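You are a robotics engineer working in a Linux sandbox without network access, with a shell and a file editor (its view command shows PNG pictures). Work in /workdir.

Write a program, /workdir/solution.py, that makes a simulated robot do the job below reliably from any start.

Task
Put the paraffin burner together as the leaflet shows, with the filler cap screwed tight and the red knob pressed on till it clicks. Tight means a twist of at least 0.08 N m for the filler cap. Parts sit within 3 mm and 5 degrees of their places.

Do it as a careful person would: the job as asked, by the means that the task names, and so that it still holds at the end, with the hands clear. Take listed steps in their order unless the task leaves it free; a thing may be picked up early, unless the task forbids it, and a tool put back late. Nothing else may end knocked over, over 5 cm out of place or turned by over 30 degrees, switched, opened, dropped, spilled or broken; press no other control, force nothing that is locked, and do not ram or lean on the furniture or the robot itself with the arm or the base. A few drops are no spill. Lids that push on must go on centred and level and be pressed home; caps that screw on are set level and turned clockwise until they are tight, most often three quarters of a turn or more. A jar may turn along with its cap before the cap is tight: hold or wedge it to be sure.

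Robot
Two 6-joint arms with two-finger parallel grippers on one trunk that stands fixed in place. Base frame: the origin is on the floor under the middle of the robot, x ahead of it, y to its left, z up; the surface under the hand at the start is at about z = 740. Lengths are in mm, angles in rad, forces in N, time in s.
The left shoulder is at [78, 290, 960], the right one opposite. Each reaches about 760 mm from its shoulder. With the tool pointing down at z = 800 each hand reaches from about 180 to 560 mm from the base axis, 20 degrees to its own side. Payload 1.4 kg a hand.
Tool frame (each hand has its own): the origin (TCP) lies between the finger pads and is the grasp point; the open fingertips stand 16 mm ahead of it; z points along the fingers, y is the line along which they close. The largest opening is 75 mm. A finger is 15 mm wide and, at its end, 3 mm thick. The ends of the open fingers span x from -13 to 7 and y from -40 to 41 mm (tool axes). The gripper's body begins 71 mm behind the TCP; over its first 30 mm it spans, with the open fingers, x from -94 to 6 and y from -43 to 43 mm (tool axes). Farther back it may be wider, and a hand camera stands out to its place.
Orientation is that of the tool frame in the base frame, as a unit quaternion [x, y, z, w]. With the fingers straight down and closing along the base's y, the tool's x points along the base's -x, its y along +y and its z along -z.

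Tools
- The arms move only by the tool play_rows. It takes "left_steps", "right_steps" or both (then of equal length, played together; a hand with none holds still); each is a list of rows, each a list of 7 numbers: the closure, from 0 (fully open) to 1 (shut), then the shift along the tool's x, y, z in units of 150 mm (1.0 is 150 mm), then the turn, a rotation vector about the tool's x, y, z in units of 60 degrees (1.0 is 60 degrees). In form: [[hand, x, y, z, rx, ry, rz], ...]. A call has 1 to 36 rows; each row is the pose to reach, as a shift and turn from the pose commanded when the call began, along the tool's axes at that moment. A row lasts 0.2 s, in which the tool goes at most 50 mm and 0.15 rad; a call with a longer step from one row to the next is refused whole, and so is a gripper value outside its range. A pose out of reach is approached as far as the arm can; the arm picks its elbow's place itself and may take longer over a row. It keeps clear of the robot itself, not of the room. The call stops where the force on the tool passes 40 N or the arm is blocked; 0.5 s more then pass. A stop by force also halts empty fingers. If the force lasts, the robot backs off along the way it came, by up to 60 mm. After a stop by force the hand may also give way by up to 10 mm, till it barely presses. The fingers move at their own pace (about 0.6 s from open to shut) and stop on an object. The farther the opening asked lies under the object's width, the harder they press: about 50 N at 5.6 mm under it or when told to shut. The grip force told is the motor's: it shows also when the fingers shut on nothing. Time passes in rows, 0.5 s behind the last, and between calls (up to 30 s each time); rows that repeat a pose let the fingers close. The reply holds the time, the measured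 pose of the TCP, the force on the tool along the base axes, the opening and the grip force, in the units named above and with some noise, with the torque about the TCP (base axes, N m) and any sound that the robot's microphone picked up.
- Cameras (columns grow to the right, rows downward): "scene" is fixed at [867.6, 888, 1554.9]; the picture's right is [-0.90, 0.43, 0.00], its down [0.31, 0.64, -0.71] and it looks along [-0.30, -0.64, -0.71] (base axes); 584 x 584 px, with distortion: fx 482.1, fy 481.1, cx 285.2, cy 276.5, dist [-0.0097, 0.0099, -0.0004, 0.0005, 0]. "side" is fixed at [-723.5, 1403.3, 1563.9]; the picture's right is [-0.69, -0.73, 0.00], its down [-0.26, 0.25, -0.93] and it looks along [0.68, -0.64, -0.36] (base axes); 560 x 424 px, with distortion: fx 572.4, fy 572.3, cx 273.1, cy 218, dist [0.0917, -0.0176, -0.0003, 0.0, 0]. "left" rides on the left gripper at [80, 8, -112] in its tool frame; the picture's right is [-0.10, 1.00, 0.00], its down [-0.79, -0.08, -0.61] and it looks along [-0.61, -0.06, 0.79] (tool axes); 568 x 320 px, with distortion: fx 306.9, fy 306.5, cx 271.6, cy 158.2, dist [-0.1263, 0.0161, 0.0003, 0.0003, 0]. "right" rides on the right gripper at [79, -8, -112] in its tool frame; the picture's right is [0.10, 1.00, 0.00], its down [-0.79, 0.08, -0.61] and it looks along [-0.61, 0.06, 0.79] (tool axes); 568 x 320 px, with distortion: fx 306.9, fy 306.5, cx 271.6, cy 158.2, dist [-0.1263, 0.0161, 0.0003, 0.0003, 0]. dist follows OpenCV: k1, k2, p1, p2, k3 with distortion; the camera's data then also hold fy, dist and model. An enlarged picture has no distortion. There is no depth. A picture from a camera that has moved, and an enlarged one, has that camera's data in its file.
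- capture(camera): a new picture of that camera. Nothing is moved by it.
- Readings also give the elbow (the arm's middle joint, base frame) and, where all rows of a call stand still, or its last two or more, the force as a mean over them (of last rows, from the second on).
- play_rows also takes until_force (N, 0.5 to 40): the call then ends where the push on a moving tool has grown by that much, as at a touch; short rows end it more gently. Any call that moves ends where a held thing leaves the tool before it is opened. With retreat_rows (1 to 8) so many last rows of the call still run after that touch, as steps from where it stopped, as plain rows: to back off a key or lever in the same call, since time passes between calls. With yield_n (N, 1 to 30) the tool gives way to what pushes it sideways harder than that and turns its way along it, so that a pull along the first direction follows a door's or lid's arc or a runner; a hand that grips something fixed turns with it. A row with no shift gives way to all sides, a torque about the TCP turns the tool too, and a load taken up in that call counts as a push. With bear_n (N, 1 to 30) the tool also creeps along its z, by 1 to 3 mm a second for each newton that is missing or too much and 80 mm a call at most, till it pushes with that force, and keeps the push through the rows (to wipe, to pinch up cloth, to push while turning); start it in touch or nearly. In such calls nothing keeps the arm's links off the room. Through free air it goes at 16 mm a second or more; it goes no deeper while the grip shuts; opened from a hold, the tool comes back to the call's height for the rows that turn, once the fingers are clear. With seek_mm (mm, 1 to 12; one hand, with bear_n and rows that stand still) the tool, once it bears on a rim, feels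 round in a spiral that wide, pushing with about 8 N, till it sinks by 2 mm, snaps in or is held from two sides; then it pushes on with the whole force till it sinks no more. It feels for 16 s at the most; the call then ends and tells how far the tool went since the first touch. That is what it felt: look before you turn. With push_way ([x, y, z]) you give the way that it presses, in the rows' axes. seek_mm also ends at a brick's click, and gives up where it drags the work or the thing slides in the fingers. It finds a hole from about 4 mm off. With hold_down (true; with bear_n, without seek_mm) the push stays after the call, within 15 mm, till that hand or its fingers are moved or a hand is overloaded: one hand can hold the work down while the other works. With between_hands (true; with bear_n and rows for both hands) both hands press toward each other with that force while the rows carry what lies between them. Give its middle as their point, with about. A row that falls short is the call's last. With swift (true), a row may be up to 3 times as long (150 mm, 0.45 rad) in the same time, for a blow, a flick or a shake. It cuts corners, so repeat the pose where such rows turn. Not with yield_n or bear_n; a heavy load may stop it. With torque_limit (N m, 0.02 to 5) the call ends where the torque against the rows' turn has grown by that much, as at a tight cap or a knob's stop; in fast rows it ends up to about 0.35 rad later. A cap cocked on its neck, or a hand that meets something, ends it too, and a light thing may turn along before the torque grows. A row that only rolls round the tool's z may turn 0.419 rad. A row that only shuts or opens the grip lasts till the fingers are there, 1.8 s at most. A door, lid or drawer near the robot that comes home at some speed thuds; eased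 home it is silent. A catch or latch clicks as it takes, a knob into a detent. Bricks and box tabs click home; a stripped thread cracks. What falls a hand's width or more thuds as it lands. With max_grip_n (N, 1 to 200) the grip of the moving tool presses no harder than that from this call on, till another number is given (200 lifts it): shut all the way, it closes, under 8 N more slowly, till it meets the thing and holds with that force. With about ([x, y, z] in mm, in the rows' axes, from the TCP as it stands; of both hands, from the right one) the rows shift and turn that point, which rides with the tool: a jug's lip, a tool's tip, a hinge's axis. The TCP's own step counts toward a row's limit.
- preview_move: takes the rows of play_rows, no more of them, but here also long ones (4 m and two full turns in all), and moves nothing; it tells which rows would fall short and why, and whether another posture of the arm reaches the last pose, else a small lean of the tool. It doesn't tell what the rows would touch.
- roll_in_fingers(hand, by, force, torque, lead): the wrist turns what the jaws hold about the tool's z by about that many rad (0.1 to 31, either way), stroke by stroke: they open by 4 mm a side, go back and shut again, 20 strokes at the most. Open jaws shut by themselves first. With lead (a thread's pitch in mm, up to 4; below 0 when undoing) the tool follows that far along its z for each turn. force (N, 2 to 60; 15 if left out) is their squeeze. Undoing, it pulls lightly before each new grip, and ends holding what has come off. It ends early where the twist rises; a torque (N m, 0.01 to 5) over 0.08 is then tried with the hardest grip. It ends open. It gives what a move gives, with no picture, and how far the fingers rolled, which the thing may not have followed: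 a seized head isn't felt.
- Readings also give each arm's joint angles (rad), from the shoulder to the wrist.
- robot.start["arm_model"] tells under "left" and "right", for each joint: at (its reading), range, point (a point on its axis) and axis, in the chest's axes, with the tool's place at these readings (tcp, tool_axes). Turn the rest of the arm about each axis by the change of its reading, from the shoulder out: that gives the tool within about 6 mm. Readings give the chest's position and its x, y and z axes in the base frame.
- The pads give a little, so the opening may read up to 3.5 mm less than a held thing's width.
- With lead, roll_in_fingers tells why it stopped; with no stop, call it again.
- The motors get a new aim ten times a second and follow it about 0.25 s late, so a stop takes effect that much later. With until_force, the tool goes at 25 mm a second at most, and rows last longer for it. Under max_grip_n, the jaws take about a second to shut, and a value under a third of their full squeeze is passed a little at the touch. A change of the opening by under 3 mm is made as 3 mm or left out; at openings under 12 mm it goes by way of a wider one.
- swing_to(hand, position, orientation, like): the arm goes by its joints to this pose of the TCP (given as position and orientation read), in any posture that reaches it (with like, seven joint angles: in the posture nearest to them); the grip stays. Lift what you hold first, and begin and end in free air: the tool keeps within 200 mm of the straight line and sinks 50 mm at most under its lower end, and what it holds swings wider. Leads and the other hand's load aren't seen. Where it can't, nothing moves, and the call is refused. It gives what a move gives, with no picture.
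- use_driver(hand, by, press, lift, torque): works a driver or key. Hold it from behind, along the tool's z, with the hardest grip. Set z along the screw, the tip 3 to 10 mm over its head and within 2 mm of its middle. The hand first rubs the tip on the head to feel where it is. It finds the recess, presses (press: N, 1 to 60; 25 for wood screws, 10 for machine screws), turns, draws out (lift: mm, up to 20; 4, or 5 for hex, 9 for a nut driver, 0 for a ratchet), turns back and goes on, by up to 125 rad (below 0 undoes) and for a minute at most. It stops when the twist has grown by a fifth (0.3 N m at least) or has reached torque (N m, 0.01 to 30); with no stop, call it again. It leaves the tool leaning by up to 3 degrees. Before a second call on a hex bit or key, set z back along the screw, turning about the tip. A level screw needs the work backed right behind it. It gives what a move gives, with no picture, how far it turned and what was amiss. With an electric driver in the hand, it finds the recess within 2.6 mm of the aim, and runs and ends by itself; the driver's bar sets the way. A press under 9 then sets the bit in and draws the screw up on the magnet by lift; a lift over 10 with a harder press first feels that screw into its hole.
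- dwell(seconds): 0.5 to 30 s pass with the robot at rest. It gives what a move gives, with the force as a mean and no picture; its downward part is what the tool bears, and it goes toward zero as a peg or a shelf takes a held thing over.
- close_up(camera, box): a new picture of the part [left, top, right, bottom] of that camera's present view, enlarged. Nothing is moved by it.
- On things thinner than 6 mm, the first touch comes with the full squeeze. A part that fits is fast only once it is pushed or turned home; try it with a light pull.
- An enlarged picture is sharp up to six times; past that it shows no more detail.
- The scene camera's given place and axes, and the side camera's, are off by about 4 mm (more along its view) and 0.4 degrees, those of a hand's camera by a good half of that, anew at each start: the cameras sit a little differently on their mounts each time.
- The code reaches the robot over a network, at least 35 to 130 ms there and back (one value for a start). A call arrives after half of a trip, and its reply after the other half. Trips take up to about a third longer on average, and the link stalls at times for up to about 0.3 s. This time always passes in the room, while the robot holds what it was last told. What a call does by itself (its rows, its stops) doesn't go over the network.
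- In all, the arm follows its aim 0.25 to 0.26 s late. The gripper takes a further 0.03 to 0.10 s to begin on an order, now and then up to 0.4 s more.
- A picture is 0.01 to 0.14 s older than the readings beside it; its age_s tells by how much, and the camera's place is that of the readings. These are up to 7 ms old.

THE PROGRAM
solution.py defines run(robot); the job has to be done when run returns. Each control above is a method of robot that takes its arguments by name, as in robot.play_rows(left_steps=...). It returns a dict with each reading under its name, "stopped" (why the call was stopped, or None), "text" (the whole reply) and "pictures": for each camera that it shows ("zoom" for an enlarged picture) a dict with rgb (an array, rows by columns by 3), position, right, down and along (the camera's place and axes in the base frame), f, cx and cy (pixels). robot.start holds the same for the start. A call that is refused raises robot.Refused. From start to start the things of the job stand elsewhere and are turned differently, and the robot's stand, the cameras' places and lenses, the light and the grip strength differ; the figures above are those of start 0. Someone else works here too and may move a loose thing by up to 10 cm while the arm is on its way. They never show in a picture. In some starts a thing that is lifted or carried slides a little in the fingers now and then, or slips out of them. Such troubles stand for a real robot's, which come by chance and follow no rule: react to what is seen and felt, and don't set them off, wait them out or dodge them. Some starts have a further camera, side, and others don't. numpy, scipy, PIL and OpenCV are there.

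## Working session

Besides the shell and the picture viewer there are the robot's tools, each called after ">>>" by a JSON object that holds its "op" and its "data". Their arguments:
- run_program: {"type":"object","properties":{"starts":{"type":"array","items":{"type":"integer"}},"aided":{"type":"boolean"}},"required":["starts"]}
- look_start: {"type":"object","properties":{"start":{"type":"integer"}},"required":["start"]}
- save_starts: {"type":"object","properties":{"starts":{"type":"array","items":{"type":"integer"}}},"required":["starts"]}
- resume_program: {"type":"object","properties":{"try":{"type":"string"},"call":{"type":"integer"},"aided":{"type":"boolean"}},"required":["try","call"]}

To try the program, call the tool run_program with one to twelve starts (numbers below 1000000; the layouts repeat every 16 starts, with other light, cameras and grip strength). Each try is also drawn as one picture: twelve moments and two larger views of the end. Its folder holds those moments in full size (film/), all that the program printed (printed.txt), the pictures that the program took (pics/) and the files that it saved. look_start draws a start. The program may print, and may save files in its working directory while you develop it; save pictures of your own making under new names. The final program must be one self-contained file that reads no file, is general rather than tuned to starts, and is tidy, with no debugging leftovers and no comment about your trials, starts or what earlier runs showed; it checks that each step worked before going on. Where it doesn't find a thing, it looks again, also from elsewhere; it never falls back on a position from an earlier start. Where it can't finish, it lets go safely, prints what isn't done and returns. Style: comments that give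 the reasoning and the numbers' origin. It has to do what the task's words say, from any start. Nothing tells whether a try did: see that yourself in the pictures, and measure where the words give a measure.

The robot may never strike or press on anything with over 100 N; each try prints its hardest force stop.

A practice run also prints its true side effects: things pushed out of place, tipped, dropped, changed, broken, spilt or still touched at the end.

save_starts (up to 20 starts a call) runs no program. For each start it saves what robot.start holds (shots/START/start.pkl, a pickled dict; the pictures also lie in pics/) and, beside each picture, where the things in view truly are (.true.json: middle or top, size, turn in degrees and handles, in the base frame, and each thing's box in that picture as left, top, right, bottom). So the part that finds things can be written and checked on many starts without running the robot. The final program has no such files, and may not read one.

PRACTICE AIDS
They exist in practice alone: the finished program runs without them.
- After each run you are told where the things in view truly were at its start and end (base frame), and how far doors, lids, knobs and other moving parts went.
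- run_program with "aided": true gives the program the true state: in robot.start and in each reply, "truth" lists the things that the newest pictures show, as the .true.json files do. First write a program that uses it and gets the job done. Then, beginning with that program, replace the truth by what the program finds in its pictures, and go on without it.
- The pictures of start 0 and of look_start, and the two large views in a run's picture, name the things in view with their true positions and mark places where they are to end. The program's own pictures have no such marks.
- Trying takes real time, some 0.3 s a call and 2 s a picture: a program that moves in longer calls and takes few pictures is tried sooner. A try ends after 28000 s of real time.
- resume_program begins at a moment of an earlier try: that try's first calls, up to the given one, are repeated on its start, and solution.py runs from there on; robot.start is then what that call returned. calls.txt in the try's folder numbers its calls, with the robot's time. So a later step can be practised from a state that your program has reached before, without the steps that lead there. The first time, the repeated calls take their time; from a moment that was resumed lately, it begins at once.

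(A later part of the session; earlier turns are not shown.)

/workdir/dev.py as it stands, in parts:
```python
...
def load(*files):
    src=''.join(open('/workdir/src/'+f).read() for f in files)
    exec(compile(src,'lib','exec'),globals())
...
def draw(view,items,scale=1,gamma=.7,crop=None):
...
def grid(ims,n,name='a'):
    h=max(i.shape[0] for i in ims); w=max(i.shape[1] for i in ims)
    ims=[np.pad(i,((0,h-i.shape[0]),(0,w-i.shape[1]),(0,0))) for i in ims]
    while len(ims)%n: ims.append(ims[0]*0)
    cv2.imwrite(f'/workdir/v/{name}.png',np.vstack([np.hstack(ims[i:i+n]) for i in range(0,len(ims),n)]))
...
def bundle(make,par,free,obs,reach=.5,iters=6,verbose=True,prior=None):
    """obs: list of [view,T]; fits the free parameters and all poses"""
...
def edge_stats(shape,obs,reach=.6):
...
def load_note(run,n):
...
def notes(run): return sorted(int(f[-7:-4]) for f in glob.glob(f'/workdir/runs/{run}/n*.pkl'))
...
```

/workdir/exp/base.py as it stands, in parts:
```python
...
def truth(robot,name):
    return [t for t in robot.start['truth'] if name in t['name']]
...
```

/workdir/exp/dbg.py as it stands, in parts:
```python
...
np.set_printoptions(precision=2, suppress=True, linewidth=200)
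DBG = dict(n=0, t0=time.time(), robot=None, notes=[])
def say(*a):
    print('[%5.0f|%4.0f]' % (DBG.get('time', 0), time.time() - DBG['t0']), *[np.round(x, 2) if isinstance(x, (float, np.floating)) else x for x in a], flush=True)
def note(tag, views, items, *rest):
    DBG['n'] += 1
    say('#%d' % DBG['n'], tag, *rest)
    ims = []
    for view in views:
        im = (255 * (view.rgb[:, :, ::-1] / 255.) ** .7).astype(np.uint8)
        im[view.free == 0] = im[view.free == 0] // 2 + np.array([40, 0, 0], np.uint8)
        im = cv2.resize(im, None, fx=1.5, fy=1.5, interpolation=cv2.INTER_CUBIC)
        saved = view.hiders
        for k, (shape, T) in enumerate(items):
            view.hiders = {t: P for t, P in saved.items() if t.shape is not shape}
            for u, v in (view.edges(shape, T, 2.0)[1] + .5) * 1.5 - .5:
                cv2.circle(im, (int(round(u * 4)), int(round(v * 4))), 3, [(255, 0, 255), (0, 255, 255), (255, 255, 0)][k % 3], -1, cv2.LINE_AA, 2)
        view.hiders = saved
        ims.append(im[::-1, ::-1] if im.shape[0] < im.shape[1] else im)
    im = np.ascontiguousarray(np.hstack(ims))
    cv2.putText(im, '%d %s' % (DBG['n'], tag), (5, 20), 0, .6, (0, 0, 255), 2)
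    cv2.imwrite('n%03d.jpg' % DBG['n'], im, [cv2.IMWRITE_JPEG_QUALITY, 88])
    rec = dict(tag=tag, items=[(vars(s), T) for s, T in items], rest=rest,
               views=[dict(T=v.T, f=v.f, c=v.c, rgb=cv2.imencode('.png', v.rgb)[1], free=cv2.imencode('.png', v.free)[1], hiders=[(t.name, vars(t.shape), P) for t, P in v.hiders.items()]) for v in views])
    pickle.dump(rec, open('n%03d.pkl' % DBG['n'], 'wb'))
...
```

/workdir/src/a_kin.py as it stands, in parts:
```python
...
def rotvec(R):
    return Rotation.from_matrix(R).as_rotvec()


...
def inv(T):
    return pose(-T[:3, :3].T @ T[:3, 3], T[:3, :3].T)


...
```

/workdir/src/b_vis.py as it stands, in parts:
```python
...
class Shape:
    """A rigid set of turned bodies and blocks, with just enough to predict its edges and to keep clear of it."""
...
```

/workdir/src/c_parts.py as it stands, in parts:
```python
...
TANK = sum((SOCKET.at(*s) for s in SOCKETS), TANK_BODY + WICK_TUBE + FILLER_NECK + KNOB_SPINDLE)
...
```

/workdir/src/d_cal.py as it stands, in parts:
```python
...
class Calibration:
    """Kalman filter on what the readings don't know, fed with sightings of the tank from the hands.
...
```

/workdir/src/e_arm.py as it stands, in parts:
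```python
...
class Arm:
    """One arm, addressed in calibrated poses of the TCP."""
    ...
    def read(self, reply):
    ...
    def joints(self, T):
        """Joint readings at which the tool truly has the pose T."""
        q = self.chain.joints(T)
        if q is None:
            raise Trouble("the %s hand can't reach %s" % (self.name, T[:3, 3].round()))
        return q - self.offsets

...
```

>>> {"op": "run_program", "data": {"starts": [16,17,18,19,20,21,22,23], "aided": true}}

```text
start 16: the program ran to its end; ended at 158 s after 63 calls; force stops 0; side effects: none; picture: runs/009_start16/film.png
truly, at the start (base frame, mm): paraffin burner tank middle [502.0, 241.0, 791.0], turned -175.0 degrees; burner wick middle [573.0, 100.0, 762.0], turned 11.0 degrees; burner collar middle [400.0, -119.0, 758.0], turned 132.0 degrees; narrow flame tube middle [581.0, -155.0, 773.0], turned 54.0 degrees; wide flame tube middle [326.0, 272.0, 780.0], turned 156.0 degrees; burner jacket middle [669.0, -188.0, 780.0], turned 52.0 degrees; flame spreader middle [482.0, -100.0, 754.0], turned 180.0 degrees; burner leg middle [346.0, -232.0, 819.0], turned -83.0 degrees; burner leg middle [352.0, -281.0, 819.0], turned -83.0 degrees; burner leg middle [358.0, -331.0, 819.0], turned -83.0 degrees; pot stand middle [608.0, 524.0, 753.0], turned 64.0 degrees; filler cap middle [439.0, 0.0, 749.0], turned -118.0 degrees; wick knob middle [341.0, 196.0, 749.0], turned -36.0 degrees; leg holder middle [352.0, -281.0, 756.0], turned -83.0 degrees
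truly, at the end (base frame, mm): paraffin burner tank middle [502.0, 241.0, 791.0], turned -175.0 degrees; burner wick middle [573.0, 100.0, 762.0], turned 11.0 degrees; burner collar middle [400.0, -119.0, 758.0], turned 132.0 degrees; narrow flame tube middle [581.0, -155.0, 773.0], turned 54.0 degrees; wide flame tube middle [326.0, 272.0, 780.0], turned 156.0 degrees; burner jacket middle [669.0, -188.0, 780.0], turned 52.0 degrees; flame spreader middle [482.0, -100.0, 754.0], turned 180.0 degrees; burner leg middle [346.0, -232.0, 819.0], turned -83.0 degrees; burner leg middle [352.0, -281.0, 819.0], turned -83.0 degrees; burner leg middle [358.0, -331.0, 819.0], turned -83.0 degrees; pot stand middle [608.0, 524.0, 753.0], turned 64.0 degrees; filler cap middle [439.0, 0.0, 749.0], turned -118.0 degrees; wick knob middle [341.0, 196.0, 749.0], turned -36.0 degrees; leg holder middle [352.0, -281.0, 756.0], turned -83.0 degrees
[    0|   8] #1 spot tank 0.16 501
[   10|  20] #2 spot tank 0.51 670
[   10|  20] tank [502.1  249.47  -2.49 741.51]
[   18|  25] #3 cal 0.6 797
[   18|  25] tank [499.49 253.63  -2.48 741.38]
[   23|  30] #4 cal 0.59 773
[   23|  30] tank [500.64 252.88  -2.49 741.8 ]
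[   34|  39] #5 cal 0.54 782
[   34|  39] tank [499.15 253.01  -2.5  742.24]
[   45|  48] #6 cal 0.62 780
[   45|  48] tank [499.25 253.19  -2.5  742.25]
[   48|  52] #7 cal 0.64 744
[   48|  52] tank [499.36 252.66  -2.5  742.28]
[   92|  93] cal [-0.02 -0.3   0.79  0.35  3.45 -1.03] [0. 0. 0. 0. 0. 0.] [499.36 252.66  -2.5  742.28]
[   97|  96] left (-0.6, 0.15) True
[  102| 101] left (0.1, 0.15) True
[  107| 106] left (0.8, 0.15) True
[  116| 113] right (-0.65, 0.15) True
[  121| 117] right (-0.1, 0.15) True
[  135| 130] left (1.5, 0.0) True
[  135| 130] left (1.9, -0.3) False
[  135| 130] left (0.6, -0.3) False
[  135| 130] left (-0.4, -0.3) False
[  147| 139] left (0.3, 0.45) True
[  150| 142] right (-0.4, -0.3) False
[  154| 144] right (-0.3, 0.45) True
[  157| 148] #8 album
[  157| 148] #9 album
[  157| 148] #10 album
[  157| 148] #11 album
[  157| 148] #12 album
[  157| 148] #13 album
[  157| 148] #14 album
[  157| 148] #15 album
[  157| 148] #16 album
[  157| 148] #17 album
[  157| 148] #18 album
[  157| 148] #19 album
[  157| 148] #20 album

start 17: the program ran to its end; ended at 178 s after 71 calls; force stops 0; side effects: none; picture: runs/009_start17/film.png
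truly, at the start (base frame, mm): paraffin burner tank middle [436.0, 219.0, 791.0], turned -52.0 degrees; burner wick middle [482.0, -118.0, 762.0], turned 156.0 degrees; burner collar middle [329.0, -26.0, 758.0], turned 84.0 degrees; narrow flame tube middle [392.0, -211.0, 773.0], turned -111.0 degrees; wide flame tube middle [627.0, 216.0, 780.0], turned 158.0 degrees; burner jacket middle [629.0, -431.0, 780.0], turned -62.0 degrees; flame spreader middle [756.0, -305.0, 754.0], turned -106.0 degrees; burner leg middle [442.0, -326.0, 819.0], turned -61.0 degrees; burner leg middle [466.0, -370.0, 819.0], turned -61.0 degrees; burner leg middle [491.0, -414.0, 819.0], turned -61.0 degrees; pot stand middle [653.0, 494.0, 753.0], turned 143.0 degrees; filler cap middle [430.0, -1.0, 749.0], turned 88.0 degrees; wick knob middle [528.0, -56.0, 749.0], turned -115.0 degrees; leg holder middle [466.0, -370.0, 756.0], turned -61.0 degrees
truly, at the end (base frame, mm): paraffin burner tank middle [436.0, 219.0, 791.0], turned -52.0 degrees; burner wick middle [482.0, -118.0, 762.0], turned 156.0 degrees; burner collar middle [329.0, -26.0, 758.0], turned 84.0 degrees; narrow flame tube middle [392.0, -211.0, 773.0], turned -111.0 degrees; wide flame tube middle [627.0, 216.0, 780.0], turned 158.0 degrees; burner jacket middle [629.0, -431.0, 780.0], turned -62.0 degrees; flame spreader middle [756.0, -305.0, 754.0], turned -106.0 degrees; burner leg middle [442.0, -326.0, 819.0], turned -61.0 degrees; burner leg middle [466.0, -370.0, 819.0], turned -61.0 degrees; burner leg middle [491.0, -414.0, 819.0], turned -61.0 degrees; pot stand middle [653.0, 494.0, 753.0], turned 143.0 degrees; filler cap middle [430.0, -1.0, 749.0], turned 88.0 degrees; wick knob middle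 [528.0, -56.0, 749.0], turned -115.0 degrees; leg holder middle [466.0, -370.0, 756.0], turned -61.0 degrees
[    0|   6] #1 spot tank 0.63 383
[    0|   6] tank [447.65 213.5   -0.41 741.23]
[   10|  13] #2 cal 0.72 757
[   10|  13] tank [441.93 218.65  -0.37 741.5 ]
[   15|  19] #3 cal 0.71 780
[   15|  19] tank [441.75 217.88  -0.38 741.55]
[   26|  26]   REPLY left ["left hand out of reach, approached as far as the arm can: row 6 (row 6: the arm would meet the robot's body; short by 7.0 mm and 0.035 rad)"]
[   28|  28]   REPLY left ["left hand out of reach, approached as far as the arm can: row 3 (row 3: the arm would meet the robot's body; short by 3.0 mm and 0.0 rad)"]
[   29|  30]   REPLY left ["left hand out of reach, approached as far as the arm can: row 1 (row 1: the arm would meet the robot's body; short by 4.0 mm and 0.017 rad)"]
[   34|  34] #4 cal 0.68 764
[   34|  34] tank [440.89 217.59  -0.38 741.23]
[   44|  43] #5 cal 0.75 776
[   44|  43] tank [440.71 217.12  -0.39 741.17]
[   48|  47] #6 cal 0.74 655
[   48|  47] tank [440.77 216.6   -0.39 741.24]
[   78|  75] #7 spot tank 0.73 761
[   78|  75] tank [441.62 220.1   -0.38 741.37]
[   83|  80] #8 cal 0.71 794
[   83|  80] tank [441.42 219.23  -0.38 741.41]
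[   91|  88] #9 cal 0.67 765
[   91|  88] tank [441.59 219.92  -0.38 740.71]
[   98|  95] #10 cal 0.71 790
[   98|  95] tank [441.58 219.87  -0.38 740.67]
[   99|  97] #11 cal 0.72 790
[   99|  98] tank [441.57 219.82  -0.38 740.65]
[  110| 107] cal [-0.45 -0.21  0.53 -1.34 -0.6   1.19] [ 0.84 -0.27  0.32 -1.35  1.99 -0.57] [441.57 219.82  -0.38 740.65]
[  116| 110] left (-0.6, 0.15) True
[  121| 115] left (0.1, 0.15) True
[  127| 120] left (0.8, 0.15) True
[  137| 129] right (-0.65, 0.15) True
[  142| 133] right (-0.1, 0.15) True
[  155| 143] left (1.5, 0.0) True
[  155| 144] left (1.9, -0.3) False
[  155| 144] left (0.6, -0.3) False
[  155| 144] left (-0.4, -0.3) False
[  167| 153] left (0.3, 0.45) True
[  170| 156] right (-0.4, -0.3) False
[  174| 158] right (-0.3, 0.45) True
[  177| 162] #12 album
[  177| 162] #13 album
[  177| 162] #14 album
[  177| 162] #15 album
[  177| 162] #16 album
[  177| 162] #17 album
[  177| 162] #18 album
[  177| 162] #19 album
[  177| 162] #20 album
[  177| 162] #21 album
[  177| 162] #22 album
[  177| 162] #23 album
[  177| 162] #24 album
[  177| 162] #25 album
[  177| 162] #26 album
[  177| 162] #27 album
[  177| 162] #28 album
[  177| 162] #29 album

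start 18: the program ran to its end; ended at 149 s after 58 calls; force stops 0; side effects: none; picture: runs/009_start18/film.png
truly, at the start (base frame, mm): paraffin burner tank middle [503.0, 260.0, 791.0], turned -82.0 degrees; burner wick middle [517.0, -58.0, 762.0], turned 91.0 degrees; burner collar middle [280.0, -26.0, 758.0], turned 19.0 degrees; narrow flame tube middle [621.0, -186.0, 773.0], turned -85.0 degrees; wide flame tube middle [318.0, 357.0, 780.0], turned -165.0 degrees; burner jacket middle [269.0, 243.0, 780.0], turned -6.0 degrees; flame spreader middle [335.0, 138.0, 754.0], turned -174.0 degrees; burner leg middle [454.0, -82.0, 819.0], turned -90.0 degrees; burner leg middle [454.0, -132.0, 819.0], turned -90.0 degrees; burner leg middle [454.0, -182.0, 819.0], turned -90.0 degrees; pot stand middle [405.0, 540.0, 753.0], turned 174.0 degrees; filler cap middle [521.0, 52.0, 749.0], turned -94.0 degrees; wick knob middle [341.0, 233.0, 749.0], turned -79.0 degrees; leg holder middle [454.0, -132.0, 756.0], turned -90.0 degrees
truly, at the end (base frame, mm): paraffin burner tank middle [503.0, 260.0, 791.0], turned -82.0 degrees; burner wick middle [517.0, -58.0, 762.0], turned 91.0 degrees; burner collar middle [280.0, -26.0, 758.0], turned 19.0 degrees; narrow flame tube middle [621.0, -186.0, 773.0], turned -85.0 degrees; wide flame tube middle [318.0, 357.0, 780.0], turned -165.0 degrees; burner jacket middle [269.0, 243.0, 780.0], turned -6.0 degrees; flame spreader middle [335.0, 138.0, 754.0], turned -174.0 degrees; burner leg middle [454.0, -82.0, 819.0], turned -90.0 degrees; burner leg middle [454.0, -132.0, 819.0], turned -90.0 degrees; burner leg middle [454.0, -182.0, 819.0], turned -90.0 degrees; pot stand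 middle [405.0, 540.0, 753.0], turned 174.0 degrees; filler cap middle [521.0, 52.0, 749.0], turned -94.0 degrees; wick knob middle [341.0, 233.0, 749.0], turned -79.0 degrees; leg holder middle [454.0, -132.0, 756.0], turned -90.0 degrees
[    0|  10] #1 spot tank 0.62 700
[    0|  10] tank [501.87 267.79  -0.87 739.79]
[    7|  14] #2 cal 0.72 814
[    7|  15] tank [503.16 264.22  -0.89 739.81]
[   13|  20] #3 cal 0.71 781
[   13|  20] tank [502.46 263.31  -0.89 739.87]
[   24|  29] #4 cal 0.67 760
[   24|  29] tank [501.9  263.16  -0.9  740.38]
[   35|  38] #5 cal 0.7 715
[   35|  38] tank [501.33 262.55  -0.9  740.16]
[   38|  41] #6 cal 0.74 784
[   38|  41] tank [501.33 262.29  -0.9  740.14]
[   82|  80] cal [ 0.03 -0.    0.28  0.44  0.57 -2.14] [0. 0. 0. 0. 0. 0.] [501.33 262.29  -0.9  740.14]
[   87|  84] left (-0.6, 0.15) True
[   92|  89] left (0.1, 0.15) True
[   98|  93] left (0.8, 0.15) True
[  107| 101] right (-0.65, 0.15) True
[  111| 105] right (-0.1, 0.15) True
[  126| 115] left (1.5, 0.0) True
[  126| 116] left (1.9, -0.3) False
[  126| 116] left (0.6, -0.3) False
[  126| 116] left (-0.4, -0.3) False
[  138| 126] left (0.3, 0.45) True
[  142| 129] right (-0.4, -0.3) False
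[  145| 132] right (-0.3, 0.45) True
[  149| 134] #7 album
[  149| 135] #8 album
[  149| 135] #9 album
[  149| 135] #10 album
[  149| 135] #11 album
[  149| 135] #12 album
[  149| 135] #13 album
[  149| 135] #14 album
[  149| 135] #15 album
[  149| 135] #16 album
[  149| 135] #17 album
[  149| 135] #18 album
[  149| 135] #19 album

start 19: the program ran to its end; ended at 168 s after 72 calls; force stops 0; side effects: none; picture: runs/009_start19/film.png
truly, at the start (base frame, mm): paraffin burner tank middle [303.0, 526.0, 791.0], turned 34.0 degrees; burner wick middle [594.0, 398.0, 762.0], turned 129.0 degrees; burner collar middle [196.0, 275.0, 758.0], turned -118.0 degrees; narrow flame tube middle [752.0, 389.0, 773.0], turned 50.0 degrees; wide flame tube middle [7.0, 533.0, 780.0], turned -4.0 degrees; burner jacket middle [477.0, 395.0, 780.0], turned 11.0 degrees; flame spreader middle [395.0, 37.0, 754.0], turned -87.0 degrees; burner leg middle [549.0, 200.0, 819.0], turned -51.0 degrees; burner leg middle [581.0, 162.0, 819.0], turned -51.0 degrees; burner leg middle [613.0, 123.0, 819.0], turned -51.0 degrees; pot stand middle [102.0, 791.0, 753.0], turned 10.0 degrees; filler cap middle [87.0, 459.0, 749.0], turned -98.0 degrees; wick knob middle [243.0, 380.0, 749.0], turned 20.0 degrees; leg holder middle [581.0, 162.0, 756.0], turned -51.0 degrees; burner leaflet middle [540.0, 669.0, 873.0], turned -41.0 degrees
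truly, at the end (base frame, mm): paraffin burner tank middle [303.0, 526.0, 791.0], turned 34.0 degrees; burner wick middle [594.0, 398.0, 762.0], turned 129.0 degrees; burner collar middle [196.0, 275.0, 758.0], turned -118.0 degrees; narrow flame tube middle [752.0, 389.0, 773.0], turned 50.0 degrees; wide flame tube middle [7.0, 533.0, 780.0], turned -4.0 degrees; burner jacket middle [477.0, 395.0, 780.0], turned 11.0 degrees; flame spreader middle [395.0, 37.0, 754.0], turned -87.0 degrees; burner leg middle [549.0, 200.0, 819.0], turned -51.0 degrees; burner leg middle [581.0, 162.0, 819.0], turned -51.0 degrees; burner leg middle [613.0, 123.0, 819.0], turned -51.0 degrees; pot stand middle [102.0, 791.0, 753.0], turned 10.0 degrees; filler cap middle [87.0, 459.0, 749.0], turned -98.0 degrees; wick knob middle [243.0, 380.0, 749.0], turned 20.0 degrees; leg holder middle [581.0, 162.0, 756.0], turned -51.0 degrees
 776
[   15|  20] tank [290.91 525.51   1.11 741.47]
[   23|  26]   REPLY left ["left hand out of reach, approached as far as the arm can: row 32 (row 32: the arm would meet the robot's body; short by 5.0 mm and 0.035 rad)"]
[   25|  27]   REPLY left ["left hand out of reach, approached as far as the arm can: row 1 (row 1: the arm would meet the robot's body; short by 4.0 mm and 0.017 rad)"]
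[   27|  29]   REPLY left ["left hand out of reach, approached as far as the arm can: row 2 (row 2: the arm would meet the robot's body; short by 6.0 mm and 0.035 rad)"]
[   29|  31]   REPLY left ["left hand out of reach, approached as far as the arm can: row 1 (row 1: the arm would meet the robot's body; short by 5.0 mm and 0.017 rad)"]
[   36|  37] #4 cal 0.64 718
[   36|  37] tank [289.87 524.9    1.12 741.25]
[   48|  46] #5 cal 0.71 773
[   48|  46] tank [289.48 525.19   1.12 742.01]
[   53|  52] #6 cal 0.68 723
[   53|  52] tank [289.91 525.16   1.11 742.23]
[   67|  62]   REPLY right ['right hand out of reach, approached as far as the arm can: row 23 (row 23: the arm would meet the other arm; short by 8.0 mm and 0.035 rad)']
[   71|  71] #7 spot tank 0.46 702
[   71|  71] tank [286.08 529.51   1.13 742.86]
[   80|  78] #8 cal 0.49 764
[   80|  78] tank [287.   528.62   1.13 742.82]
[   87|  85] #9 cal 0.52 707
[   87|  85] tank [287.03 528.62   1.13 743.04]
[   90|  89] #10 cal 0.5 698
[   90|  89] tank [286.95 528.75   1.13 743.03]
[   94|  94] #11 cal 0.52 709
[   94|  94] tank [286.89 528.8    1.13 743.02]
[  105| 103] cal [-0.79 -0.14  0.69  2.96 -0.21 -0.44] [ 0.58 -0.62  0.91  1.78 -1.03 -0.16] [286.89 528.8    1.13 743.02]
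[  110| 107] left (-0.6, 0.15) True
[  116| 112] left (0.1, 0.15) True
[  121| 116] left (0.8, 0.15) True
[  131| 124] right (-0.65, 0.15) True
[  135| 129] right (-0.1, 0.15) True
[  147| 139] left (1.5, 0.0) True
[  147| 140] left (1.9, -0.3) False
[  147| 140] left (0.6, -0.3) False
[  147| 140] left (-0.4, -0.3) False
[  156| 147] left (0.3, 0.45) True
[  160| 150] right (-0.4, -0.3) False
[  164| 153] right (-0.3, 0.45) True
[  167| 156] #12 album
[  167| 156] #13 album
[  167| 156] #14 album
[  167| 156] #15 album
[  167| 156] #16 album
[  167| 156] #17 album
[  167| 156] #18 album
[  167| 156] #19 album
[  167| 156] #20 album
[  167| 156] #21 album
[  167| 156] #22 album
[  167| 156] #23 album
[  167| 156] #24 album
[  167| 156] #25 album
[  167| 156] #26 album
[  167| 156] #27 album
[  167| 156] #28 album
[  167| 156] #29 album

start 20: the program ran to its end; ended at 177 s after 68 calls; force stops 0; side effects: none; picture: runs/009_start20/film.png
truly, at the start (base frame, mm): paraffin burner tank middle [454.0, 192.0, 791.0], turned 94.0 degrees; burner wick middle [277.0, 138.0, 762.0], turned -116.0 degrees; burner collar middle [656.0, 152.0, 758.0], turned -77.0 degrees; narrow flame tube middle [463.0, 42.0, 773.0], turned 163.0 degrees; wide flame tube middle [598.0, 242.0, 780.0], turned -106.0 degrees; burner jacket middle [646.0, -56.0, 780.0], turned -71.0 degrees; flame spreader middle [306.0, -86.0, 754.0], turned 123.0 degrees; burner leg middle [567.0, -169.0, 819.0], turned -123.0 degrees; burner leg middle [540.0, -211.0, 819.0], turned -123.0 degrees; burner leg middle [513.0, -253.0, 819.0], turned -123.0 degrees; pot stand middle [477.0, 500.0, 753.0], turned 77.0 degrees; filler cap middle [316.0, 231.0, 749.0], turned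 -26.0 degrees; wick knob middle [403.0, 358.0, 749.0], turned 175.0 degrees; leg holder middle [540.0, -211.0, 756.0], turned -123.0 degrees
truly, at the end (base frame, mm): paraffin burner tank middle [454.0, 192.0, 791.0], turned 94.0 degrees; burner wick middle [277.0, 138.0, 762.0], turned -116.0 degrees; burner collar middle [656.0, 152.0, 758.0], turned -77.0 degrees; narrow flame tube middle [463.0, 42.0, 773.0], turned 163.0 degrees; wide flame tube middle [598.0, 242.0, 780.0], turned -106.0 degrees; burner jacket middle [646.0, -56.0, 780.0], turned -71.0 degrees; flame spreader middle [306.0, -86.0, 754.0], turned 123.0 degrees; burner leg middle [567.0, -169.0, 819.0], turned -123.0 degrees; burner leg middle [540.0, -211.0, 819.0], turned -123.0 degrees; burner leg middle [513.0, -253.0, 819.0], turned -123.0 degrees; pot stand middle [477.0, 500.0, 753.0], turned 77.0 degrees; filler cap middle [316.0, 231.0, 749.0], turned -26.0 degrees; wick knob middle [403.0, 358.0, 749.0], turned 175.0 degrees; leg holder middle [540.0, -211.0, 756.0], turned -123.0 degrees
[    8|  16] #1 spot tank 0.58 705
[    8|  16] tank [463.72 188.29   2.16 740.54]
[   15|  21] #2 cal 0.66 797
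[   15|  21] tank [463.66 192.51   2.18 740.47]
[   20|  26] #3 cal 0.7 775
[   20|  27] tank [462.61 191.4    2.18 740.49]
[   31|  36] #4 cal 0.64 737
[   31|  36] tank [461.76 191.13   2.17 741.23]
[   42|  45] #5 cal 0.7 778
[   42|  45] tank [460.93 191.17   2.17 741.74]
[   46|  49] #6 cal 0.71 755
[   46|  49] tank [460.73 190.81   2.17 741.85]
[   73|  75] #7 spot tank 0.57 808
[   73|  75] tank [458.2  182.06   2.15 741.77]
[   86|  86] #8 cal 0.58 757
[   86|  86] tank [458.06 181.62   2.15 742.12]
[   93|  93] #9 cal 0.63 782
[   93|  93] tank [458.27 182.39   2.15 741.97]
[   97|  98] #10 cal 0.61 784
[   97|  98] tank [458.27 182.37   2.15 742.  ]
[  106| 106] cal [ 1.21 -0.1  -0.08 -1.21 -0.03  0.56] [-0.45  0.58 -0.04  1.5   2.25 -4.63] [458.27 182.37   2.15 742.  ]
[  112| 110] left (-0.6, 0.15) True
[  117| 114] left (0.1, 0.15) True
[  123| 119] left (0.8, 0.15) True
[  135| 129] right (-0.65, 0.15) True
[  140| 134] right (-0.1, 0.15) True
[  154| 146] left (1.5, 0.0) True
[  154| 147] left (1.9, -0.3) False
[  154| 147] left (0.6, -0.3) False
[  154| 147] left (-0.4, -0.3) False
[  166| 156] left (0.3, 0.45) True
[  170| 159] right (-0.4, -0.3) False
[  173| 161] right (-0.3, 0.45) True
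[  177| 165] #11 album
[  177| 165] #12 album
[  177| 165] #13 album
[  177| 165] #14 album
[  177| 165] #15 album
[  177| 165] #16 album
[  177| 165] #17 album
[  177| 165] #18 album
[  177| 165] #19 album
[  177| 165] #20 album
[  177| 165] #21 album
[  177| 165] #22 album
[  177| 165] #23 album
[  177| 165] #24 album
[  177| 165] #25 album
[  177| 165] #26 album
[  177| 165] #27 album

start 21: the program ran to its end; ended at 173 s after 68 calls; force stops 0; side effects: none; picture: runs/009_start21/film.png
truly, at the start (base frame, mm): paraffin burner tank middle [574.0, 258.0, 791.0], turned 67.0 degrees; burner wick middle [628.0, 13.0, 762.0], turned 125.0 degrees; burner collar middle [692.0, -194.0, 758.0], turned -112.0 degrees; narrow flame tube middle [569.0, 106.0, 773.0], turned -179.0 degrees; wide flame tube middle [366.0, 188.0, 780.0], turned 155.0 degrees; burner jacket middle [775.0, -47.0, 780.0], turned -35.0 degrees; flame spreader middle [335.0, -56.0, 754.0], turned 119.0 degrees; burner leg middle [523.0, -213.0, 819.0], turned -102.0 degrees; burner leg middle [513.0, -262.0, 819.0], turned -102.0 degrees; burner leg middle [502.0, -310.0, 819.0], turned -102.0 degrees; pot stand middle [494.0, 598.0, 753.0], turned 154.0 degrees; filler cap middle [399.0, 395.0, 749.0], turned -62.0 degrees; wick knob middle [450.0, 41.0, 749.0], turned 72.0 degrees; leg holder middle [513.0, -262.0, 756.0], turned -102.0 degrees
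truly, at the end (base frame, mm): paraffin burner tank middle [574.0, 258.0, 791.0], turned 67.0 degrees; burner wick middle [628.0, 13.0, 762.0], turned 125.0 degrees; burner collar middle [692.0, -194.0, 758.0], turned -112.0 degrees; narrow flame tube middle [569.0, 106.0, 773.0], turned -179.0 degrees; wide flame tube middle [366.0, 188.0, 780.0], turned 155.0 degrees; burner jacket middle [775.0, -47.0, 780.0], turned -35.0 degrees; flame spreader middle [335.0, -56.0, 754.0], turned 119.0 degrees; burner leg middle [523.0, -213.0, 819.0], turned -102.0 degrees; burner leg middle [513.0, -262.0, 819.0], turned -102.0 degrees; burner leg middle [502.0, -310.0, 819.0], turned -102.0 degrees; pot stand middle [494.0, 598.0, 753.0], turned 154.0 degrees; filler cap middle [399.0, 395.0, 749.0], turned -62.0 degrees; wick knob middle [450.0, 41.0, 749.0], turned 72.0 degrees; leg holder middle [513.0, -262.0, 756.0], turned -102.0 degrees
[    0|   7] #1 spot tank 0.11 379
[   10|  22] #2 spot tank 0.53 566
[   10|  22] tank [571.39 242.1    1.64 740.12]
[   19|  29] #3 cal 0.6 753
[   19|  29] tank [567.67 254.3    1.69 739.59]
[   26|  34] #4 cal 0.62 775
[   26|  34] tank [567.5  252.78   1.69 739.39]
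[   38|  44] #5 cal 0.52 732
[   38|  44] tank [567.02 253.17   1.69 739.69]
[   51|  53] #6 cal 0.61 785
[   51|  53] tank [566.9  253.02   1.69 740.04]
[   54|  56] #7 cal 0.61 779
[   54|  57] tank [566.94 252.43   1.69 740.01]
[   88|  89] #8 spot tank 0.67 732
[   88|  89] tank [566.44 246.79   1.68 739.49]
[   93|  94] #9 cal 0.65 748
[   93|  95] tank [566.56 248.09   1.68 739.64]
[   96|  98] #10 cal 0.67 757
[   96|  98] tank [566.59 248.31   1.68 739.65]
[  106| 106] cal [ 0.51  0.17  0.27  1.77 -0.65  2.39] [ 0.3   0.49  0.04  4.    3.38 -0.74] [566.59 248.31   1.68 739.65]
[  112| 110] left (-0.6, 0.15) True
[  117| 114] left (0.1, 0.15) True
[  122| 118] left (0.8, 0.15) True
[  131| 126] right (-0.65, 0.15) True
[  136| 130] right (-0.1, 0.15) True
[  150| 141] left (1.5, 0.0) True
[  150| 142] left (1.9, -0.3) False
[  150| 142] left (0.6, -0.3) False
[  150| 142] left (-0.4, -0.3) False
[  162| 151] left (0.3, 0.45) True
[  165| 153] right (-0.4, -0.3) False
[  169| 156] right (-0.3, 0.45) True
[  172| 159] #11 album
[  172| 159] #12 album
[  172| 159] #13 album
[  172| 159] #14 album
[  172| 159] #15 album
[  172| 159] #16 album
[  172| 159] #17 album
[  172| 159] #18 album
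[  172| 159] #19 album
[  172| 159] #20 album
[  172| 159] #21 album
[  172| 159] #22 album
[  172| 159] #23 album
[  172| 160] #24 album
[  172| 160] #25 album
[  172| 160] #26 album

start 22: the program ran to its end; ended at 125 s after 57 calls; force stops 0; side effects: none; picture: runs/009_start22/film.png
truly, at the start (base frame, mm): paraffin burner tank middle [570.0, 270.0, 791.0], turned -90.0 degrees; burner wick middle [541.0, 95.0, 762.0], turned 83.0 degrees; burner collar middle [372.0, 53.0, 758.0], turned 122.0 degrees; narrow flame tube middle [503.0, -161.0, 773.0], turned 116.0 degrees; wide flame tube middle [404.0, 325.0, 780.0], turned 32.0 degrees; burner jacket middle [399.0, 166.0, 780.0], turned -163.0 degrees; flame spreader middle [483.0, -87.0, 754.0], turned -118.0 degrees; burner leg middle [607.0, -72.0, 819.0], turned -70.0 degrees; burner leg middle [624.0, -119.0, 819.0], turned -70.0 degrees; burner leg middle [642.0, -166.0, 819.0], turned -70.0 degrees; pot stand middle [526.0, 622.0, 753.0], turned 30.0 degrees; filler cap middle [341.0, 451.0, 749.0], turned 144.0 degrees; wick knob middle [539.0, 428.0, 749.0], turned 114.0 degrees; leg holder middle [624.0, -119.0, 756.0], turned -70.0 degrees
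truly, at the end (base frame, mm): paraffin burner tank middle [570.0, 270.0, 791.0], turned -90.0 degrees; burner wick middle [541.0, 95.0, 762.0], turned 83.0 degrees; burner collar middle [372.0, 53.0, 758.0], turned 122.0 degrees; narrow flame tube middle [503.0, -161.0, 773.0], turned 116.0 degrees; wide flame tube middle [404.0, 325.0, 780.0], turned 32.0 degrees; burner jacket middle [399.0, 166.0, 780.0], turned -163.0 degrees; flame spreader middle [483.0, -87.0, 754.0], turned -118.0 degrees; burner leg middle [607.0, -72.0, 819.0], turned -70.0 degrees; burner leg middle [624.0, -119.0, 819.0], turned -70.0 degrees; burner leg middle [642.0, -166.0, 819.0], turned -70.0 degrees; pot stand middle [526.0, 622.0, 753.0], turned 30.0 degrees; filler cap middle [341.0, 451.0, 749.0], turned 144.0 degrees; wick knob middle [539.0, 428.0, 749.0], turned 114.0 degrees
[    0|   9] #1 spot tank 0.48 528
[    0|   9] tank [591.07 267.99   1.04 740.72]
[    8|  15] #2 cal 0.53 815
[    8|  15] tank [591.83 267.98   1.05 740.35]
[   12|  19] #3 cal 0.57 805
[   12|  19] tank [591.99 268.84   1.05 740.16]
[   22|  28] #4 cal 0.49 748
[   22|  28] tank [589.42 269.21   1.05 741.5 ]
[   33|  36] #5 cal 0.59 775
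[   33|  36] tank [587.93 267.94   1.04 741.21]
[   37|  41] #6 cal 0.52 821
[   37|  41] tank [587.84 267.46   1.04 741.16]
[   50|  55] #7 spot tank 0.09 739
[   55|  62] #8 spot tank 0.14 728
[   59|  69] #9 spot tank 0.2 767
[   67|  80] #10 spot tank 0.12 718
[   81|  90] cal [ 0.04 -0.03 -0.35 -3.28 -0.71 -0.03] [0. 0. 0. 0. 0. 0.] [587.84 267.46   1.04 741.16]
[   86|  93] left (-0.6, 0.15) True
[   91|  98] left (0.1, 0.15) True
[   96| 103] left (0.8, 0.15) True
[  105| 111] right (-0.65, 0.15) True
[  110| 114] right (-0.1, 0.15) True
[  111| 116] left (1.5, 0.0) False
[  111| 116] left (1.9, -0.3) False
[  111| 116] left (0.6, -0.3) False
[  111| 116] left (-0.4, -0.3) False
[  114| 118] left (0.3, 0.45) True
[  118| 122] right (-0.4, -0.3) False
[  121| 125] right (-0.3, 0.45) True
[  124| 128] #11 album
[  124| 128] #12 album
[  124| 128] #13 album
[  124| 128] #14 album
[  124| 128] #15 album
[  124| 128] #16 album
[  124| 128] #17 album
[  124| 128] #18 album
[  124| 128] #19 album
[  124| 128] #20 album
[  124| 128] #21 album
[  124| 128] #22 album

start 23: the program ran to its end; ended at 148 s after 59 calls; force stops 0; side effects: none; picture: runs/009_start23/film.png
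truly, at the start (base frame, mm): paraffin burner tank middle [571.0, 139.0, 791.0], turned -3.0 degrees; burner wick middle [667.0, -34.0, 762.0], turned 138.0 degrees; burner collar middle [573.0, -77.0, 758.0], turned 69.0 degrees; narrow flame tube middle [628.0, -198.0, 773.0], turned -48.0 degrees; wide flame tube middle [553.0, 301.0, 780.0], turned 158.0 degrees; burner jacket middle [424.0, -386.0, 780.0], turned -134.0 degrees; flame spreader middle [444.0, -78.0, 754.0], turned 30.0 degrees; burner leg middle [457.0, -176.0, 819.0], turned -112.0 degrees; burner leg middle [438.0, -222.0, 819.0], turned -112.0 degrees; burner leg middle [420.0, -269.0, 819.0], turned -112.0 degrees; pot stand middle [482.0, 492.0, 753.0], turned -137.0 degrees; filler cap middle [406.0, 11.0, 749.0], turned -140.0 degrees; wick knob middle [442.0, 277.0, 749.0], turned -11.0 degrees; leg holder middle [438.0, -222.0, 756.0], turned -112.0 degrees
truly, at the end (base frame, mm): paraffin burner tank middle [571.0, 139.0, 791.0], turned -3.0 degrees; burner wick middle [667.0, -34.0, 762.0], turned 138.0 degrees; burner collar middle [573.0, -77.0, 758.0], turned 69.0 degrees; narrow flame tube middle [628.0, -198.0, 773.0], turned -48.0 degrees; wide flame tube middle [553.0, 301.0, 780.0], turned 158.0 degrees; burner jacket middle [424.0, -386.0, 780.0], turned -134.0 degrees; flame spreader middle [444.0, -78.0, 754.0], turned 30.0 degrees; burner leg middle [457.0, -176.0, 819.0], turned -112.0 degrees; burner leg middle [438.0, -222.0, 819.0], turned -112.0 degrees; burner leg middle [420.0, -269.0, 819.0], turned -112.0 degrees; pot stand middle [482.0, 492.0, 753.0], turned -137.0 degrees; filler cap middle [406.0, 11.0, 749.0], turned -140.0 degrees; wick knob middle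 [442.0, 277.0, 749.0], turned -11.0 degrees; leg holder middle [438.0, -222.0, 756.0], turned -112.0 degrees
[    0|   8] #1 spot tank 0.54 357
[    0|   8] tank [583.66 147.78   0.46 740.49]
[    9|  14] #2 cal 0.63 805
[    9|  14] tank [583.54 146.29   0.47 740.66]
[   14|  18] #3 cal 0.64 779
[   14|  18] tank [584.3  143.54   0.47 740.31]
[   24|  27] #4 cal 0.56 758
[   24|  27] tank [585.85 143.2    0.47 739.36]
[   35|  35] #5 cal 0.65 807
[   35|  35] tank [585.86 142.81   0.47 739.73]
[   39|  39] #6 cal 0.63 815
[   39|  39] tank [585.72 142.5    0.47 739.7 ]
[   66|  65] #7 spot tank 0.57 764
[   66|  65] tank [579.16 123.97   0.43 739.52]
[   76|  74] #8 cal 0.64 749
[   76|  74] tank [578.77 122.73   0.43 740.01]
[   84|  82] #9 cal 0.67 739
[   84|  82] tank [579.53 125.14   0.44 740.14]
[   87|  86] #10 cal 0.66 750
[   87|  86] tank [579.48 124.97   0.44 740.09]
[   99|  95] cal [ 1.9   0.18 -0.14 -2.75  1.05  0.48] [-1.55  0.78 -0.33  2.33  0.1  -4.64] [579.48 124.97   0.44 740.09]
[  104|  99] left (-0.6, 0.15) True
[  109| 104] left (0.1, 0.15) True
[  116| 109] left (0.8, 0.15) True
[  127| 119] right (-0.65, 0.15) True
[  132| 123] right (-0.1, 0.15) True
[  133| 124] left (1.5, 0.0) False
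[  133| 124] left (1.9, -0.3) False
[  133| 124] left (0.6, -0.3) False
[  133| 124] left (-0.4, -0.3) False
[  137| 127] left (0.3, 0.45) True
[  140| 130] right (-0.4, -0.3) False
[  144| 133] right (-0.3, 0.45) True
[  147| 136] #11 album
[  147| 136] #12 album
[  147| 136] #13 album
[  147| 136] #14 album
[  147| 136] #15 album
[  147| 137] #16 album
[  147| 137] #17 album
[  147| 137] #18 album
[  147| 137] #19 album
[  147| 137] #20 album
[  147| 137] #21 album
[  147| 137] #22 album
[  147| 137] #23 album
[  147| 137] #24 album
[  147| 137] #25 album
[  147| 137] #26 album
```

```bash
cd /workdir; python3 - <<'E'
p='exp/dbg.py'; s=open(p).read()
s=s.replace("for x in a], flush=True)","for x in a], flush=True, file=LOG)").replace("DBG = dict(","LOG = open('log.txt', 'w')\nDBG = dict(")
s=s.replace("views=[dict(T=v.T,","views=[dict(T=v.T, q=getattr(v, 'q', None), arm=getattr(getattr(v, 'arm', None), 'name', None),")
open(p,'w').write(s)
E
cat > /tmp/t.py <<'E'
exec(open('dev.py').read())
ims=[cv2.resize(cv2.imread(f'runs/009_start{s}/n{n:03d}.jpg'),None,fx=.6,fy=.6,interpolation=cv2.INTER_AREA) for s,n in ((16,1),(16,16),(18,15),(22,7),(22,9),(22,19),(21,1),(22,10),(18,10))]
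grid(ims,3)
E
python3 /tmp/t.py
```

```text
(no output)
```

View /workdir/v/a.png

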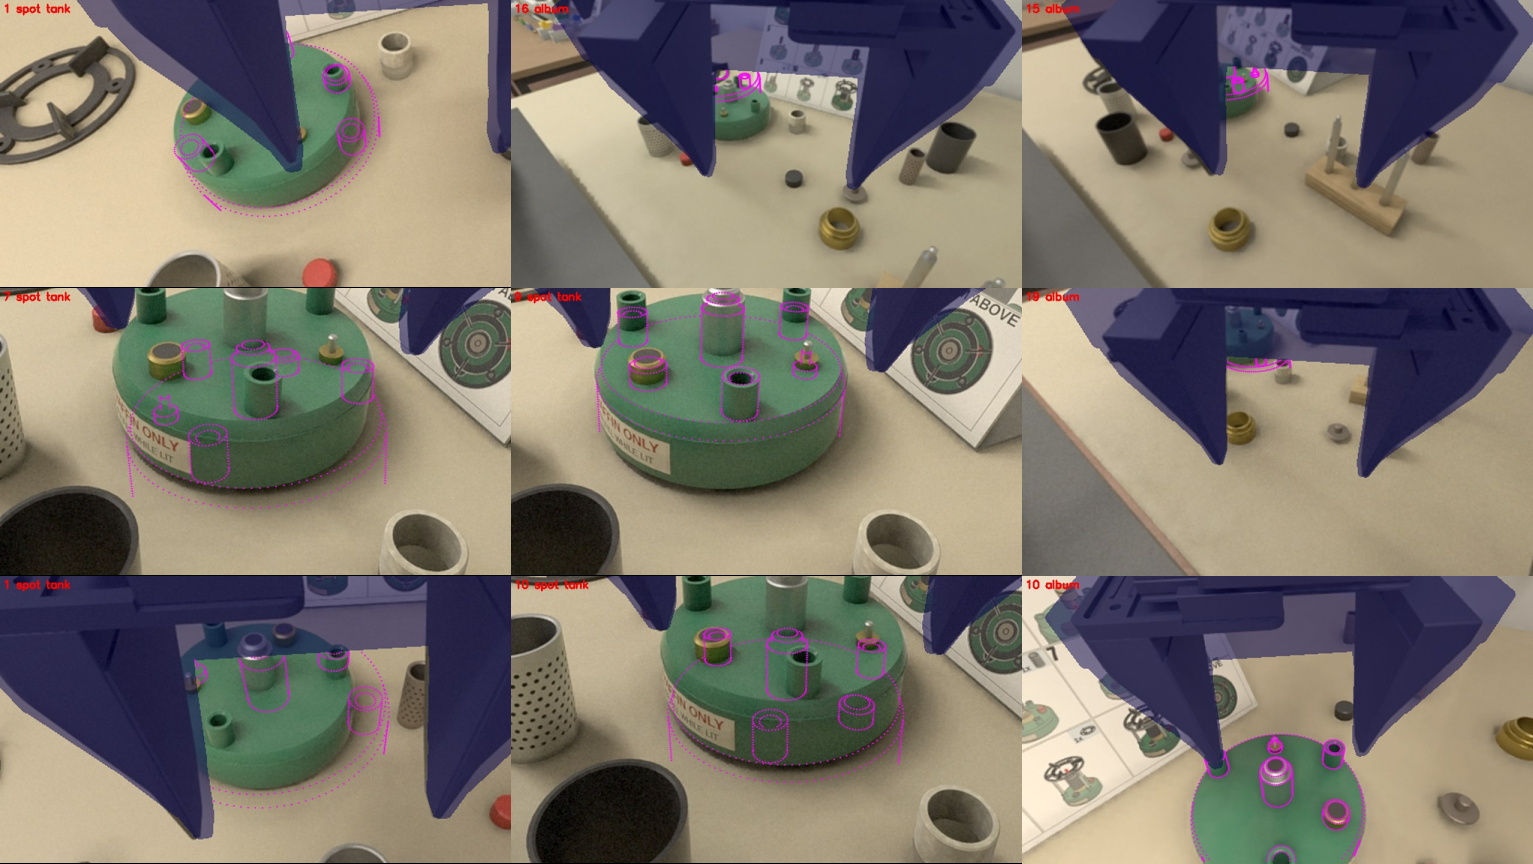

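```bash
cd /workdir; cat > /tmp/t.py <<'E'
exec(open('dev.py').read())
obs=[]
for s in (17,20,21,23):
    run=f'009_start{s}'
    for n in notes(run):
        tag,V,items,rest=load_note(run,n)
        if tag=='cal' and rest[0]>.5: obs.append([V[0],items[0][1]])
def make(p): return TANK+Shape(circles=[(0,0,p['z'],p['r'])])
for z0 in (2,4,6):
    bundle(make,dict(z=z0,r=89.4),['z','r'],[list(o) for o in obs],reach=1.0,iters=4)
S=make(dict(z=4,r=89.4))
edge_stats(Shape(S.rings,S.circles[[0,1,-1]],S.walls[:1]),obs,1.0)
v,T=obs[-2]
im=draw(v,[],2.5); im2=draw(v,[(S,T)],2.5)
grid([im[::-1,::-1][400:],im2[::-1,::-1][400:]],1)
E
python3 /tmp/t.py
```

```text
support 0.646 {'z': 1.67, 'r': 89.33}
support 0.644 {'z': 3.45, 'r': 89.27}
support 0.653 {'z': 7.65, 'r': 89.6}
0 [ 0.   0.  44.8 89.4] 1672 w 0.83  mean -0.09 rms 0.48
1 [ 0.   0.  55.  85.9] 3135 w 0.88  mean -0.03 rms 0.22
2 [ 0.   0.   4.  89.4] 722 w 0.76  mean 0.12 rms 0.71
3 [ 0.   0.  89.4  4.5 44.3] 810 w 0.92  mean -0.03 rms 0.47
```

View /workdir/v/a.png

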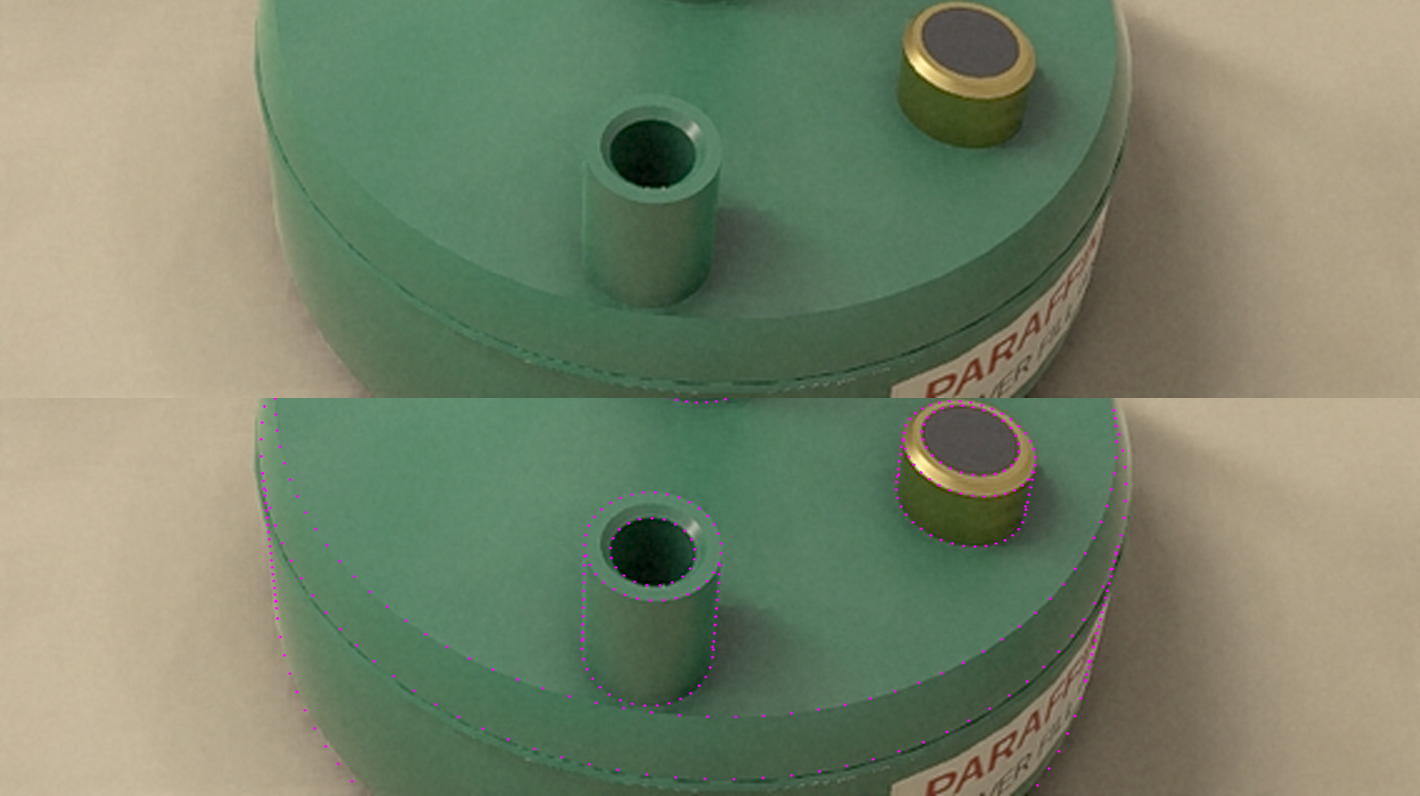

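```bash
cd /workdir; cat > exp/calfit.py <<'E'
exec(open('dev.py').read()); load('e_arm.py')
from scipy.optimize import least_squares
data={}
for s in range(16,24):
    run=f'009_start{s}'; tr=pickle.load(open(f'runs/{run}/truth.pkl','rb')); x=tr['x']
    tank=[t for t in tr['start'] if 'tank' in t['name']][0]
    N=[load_note(run,n) for n in notes(run)]
    good=[(V[0],items[0][1]) for tag,V,items,rest in N if tag!='album' and rest[0]>.35 and rest[1]>150]
    alb=[V[0] for tag,V,items,rest in N if tag=='album']
    js=json.load(open(sorted(glob.glob(f'runs/{run}/pics/000_left.json'))[0])) if 0 else None
    st=pickle.load(open(f'shots/{s-16}/start.pkl','rb'))
    class R: pass
    r=R(); r.start=st; cal=Calibration(); cal.x=x; arms=[Arm(r,n,cal) for n in ('left','right')]
    obs=[]
    for v,T in good:
        # album picture taken from the same place
        d=[np.linalg.norm(a.T[:3,3]-v.T[:3,3])+200*np.linalg.norm(rotvec(a.T[:3,:3].T@v.T[:3,:3])) for a in alb]
        a=alb[int(np.argmin(d))]
        if min(d)>45: continue
        qs=[arm.chain.joints(a.T@inv(arm.mount)) for arm in arms]
        obs.append((a,v,T,min(d)))
    data[s]=(tank,obs,x)
    print(s,len(good),[round(o[3]) for o in obs])
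print(os.listdir('runs/009_start16/pics')[:6]) if 'os' in dir() else print(glob.glob('runs/009_start16/pics/*')[:8])
E
python3 exp/calfit.py; cat runs/009_start16/pics/$(ls runs/009_start16/pics | grep json | head -3 | tail -1) | cut -c1-600; head -c 700 runs/009_start16/calls.txt
```

```text
16 6 [6, 6, 7, 3, 1, 1]
17 11 [9, 5, 3, 4, 4, 5, 2, 1, 1, 0]
18 6 [12, 4, 4, 3, 0]
19 11 [7, 9, 7, 6, 6, 5, 5, 3, 2, 0]
20 10 [5, 9, 16, 9, 11, 11, 29, 5, 2, 0]
21 9 [3, 17, 6, 4, 5, 5, 32, 1, 1]
22 6 [5, 6, 6, 2, 0]
23 10 [21, 21, 15, 20, 18, 29, 5, 2, 1]
['runs/009_start16/pics/007_left.json', 'runs/009_start16/pics/021_zoom.png', 'runs/009_start16/pics/077_left.png', 'runs/009_start16/pics/060_left.json', 'runs/009_start16/pics/012_zoom.json', 'runs/009_start16/pics/049_right.json', 'runs/009_start16/pics/083_scene.json', 'runs/009_start16/pics/058_left.png']
{"position": [649.9, 866.8, 1693.1], "right": [-0.9729, 0.2314, 0.0], "down": [0.1828, 0.7685, -0.6132], "along": [-0.1419, -0.5965, -0.7899], "f": 473.1, "cx": 285.2, "cy": 276.5, "fy": 472.0, "dist": [-0.0097, 0.0099, -0.0004, 0.0005, 0], "model": "radial", "age_s": 0.048}
1 0.1 s capture
2 1.8 s close_up
3 3.5 s capture
4 5.7 s swing_to
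5 9.7 s play_rows
6 9.8 s capture
7 11.3 s close_up
8 17.5 s play_rows
9 17.5 s close_up
10 18.0 s capture
11 23.1 s play_rows
12 23.1 s close_up
13 23.5 s capture
14 31.4 s play_rows
15 34.2 s play_rows
16 34.3 s close_up
17 34.7 s capture
18 42.6 s play_rows
19 44.9 s play_rows
20 44.9 s close_up
21 45.4 s capture
22 48.0 s play_rows
23 48.2 s close_up
24 48.6 s capture
25 53.9 s play_rows
26 54.6 s swing_to
27 63.0 s play_rows
28 69.0 s play_rows
29 69.1 s capture
30 72.7 s play_rows
31 72.8 s capture
32 77.2 s play_rows
33 77.3 s capture
34 79.8 s play_rows
35 79.9 s capture
36 82.4 s play_rows
37 82.5 s capture
38 90.7 s 
```

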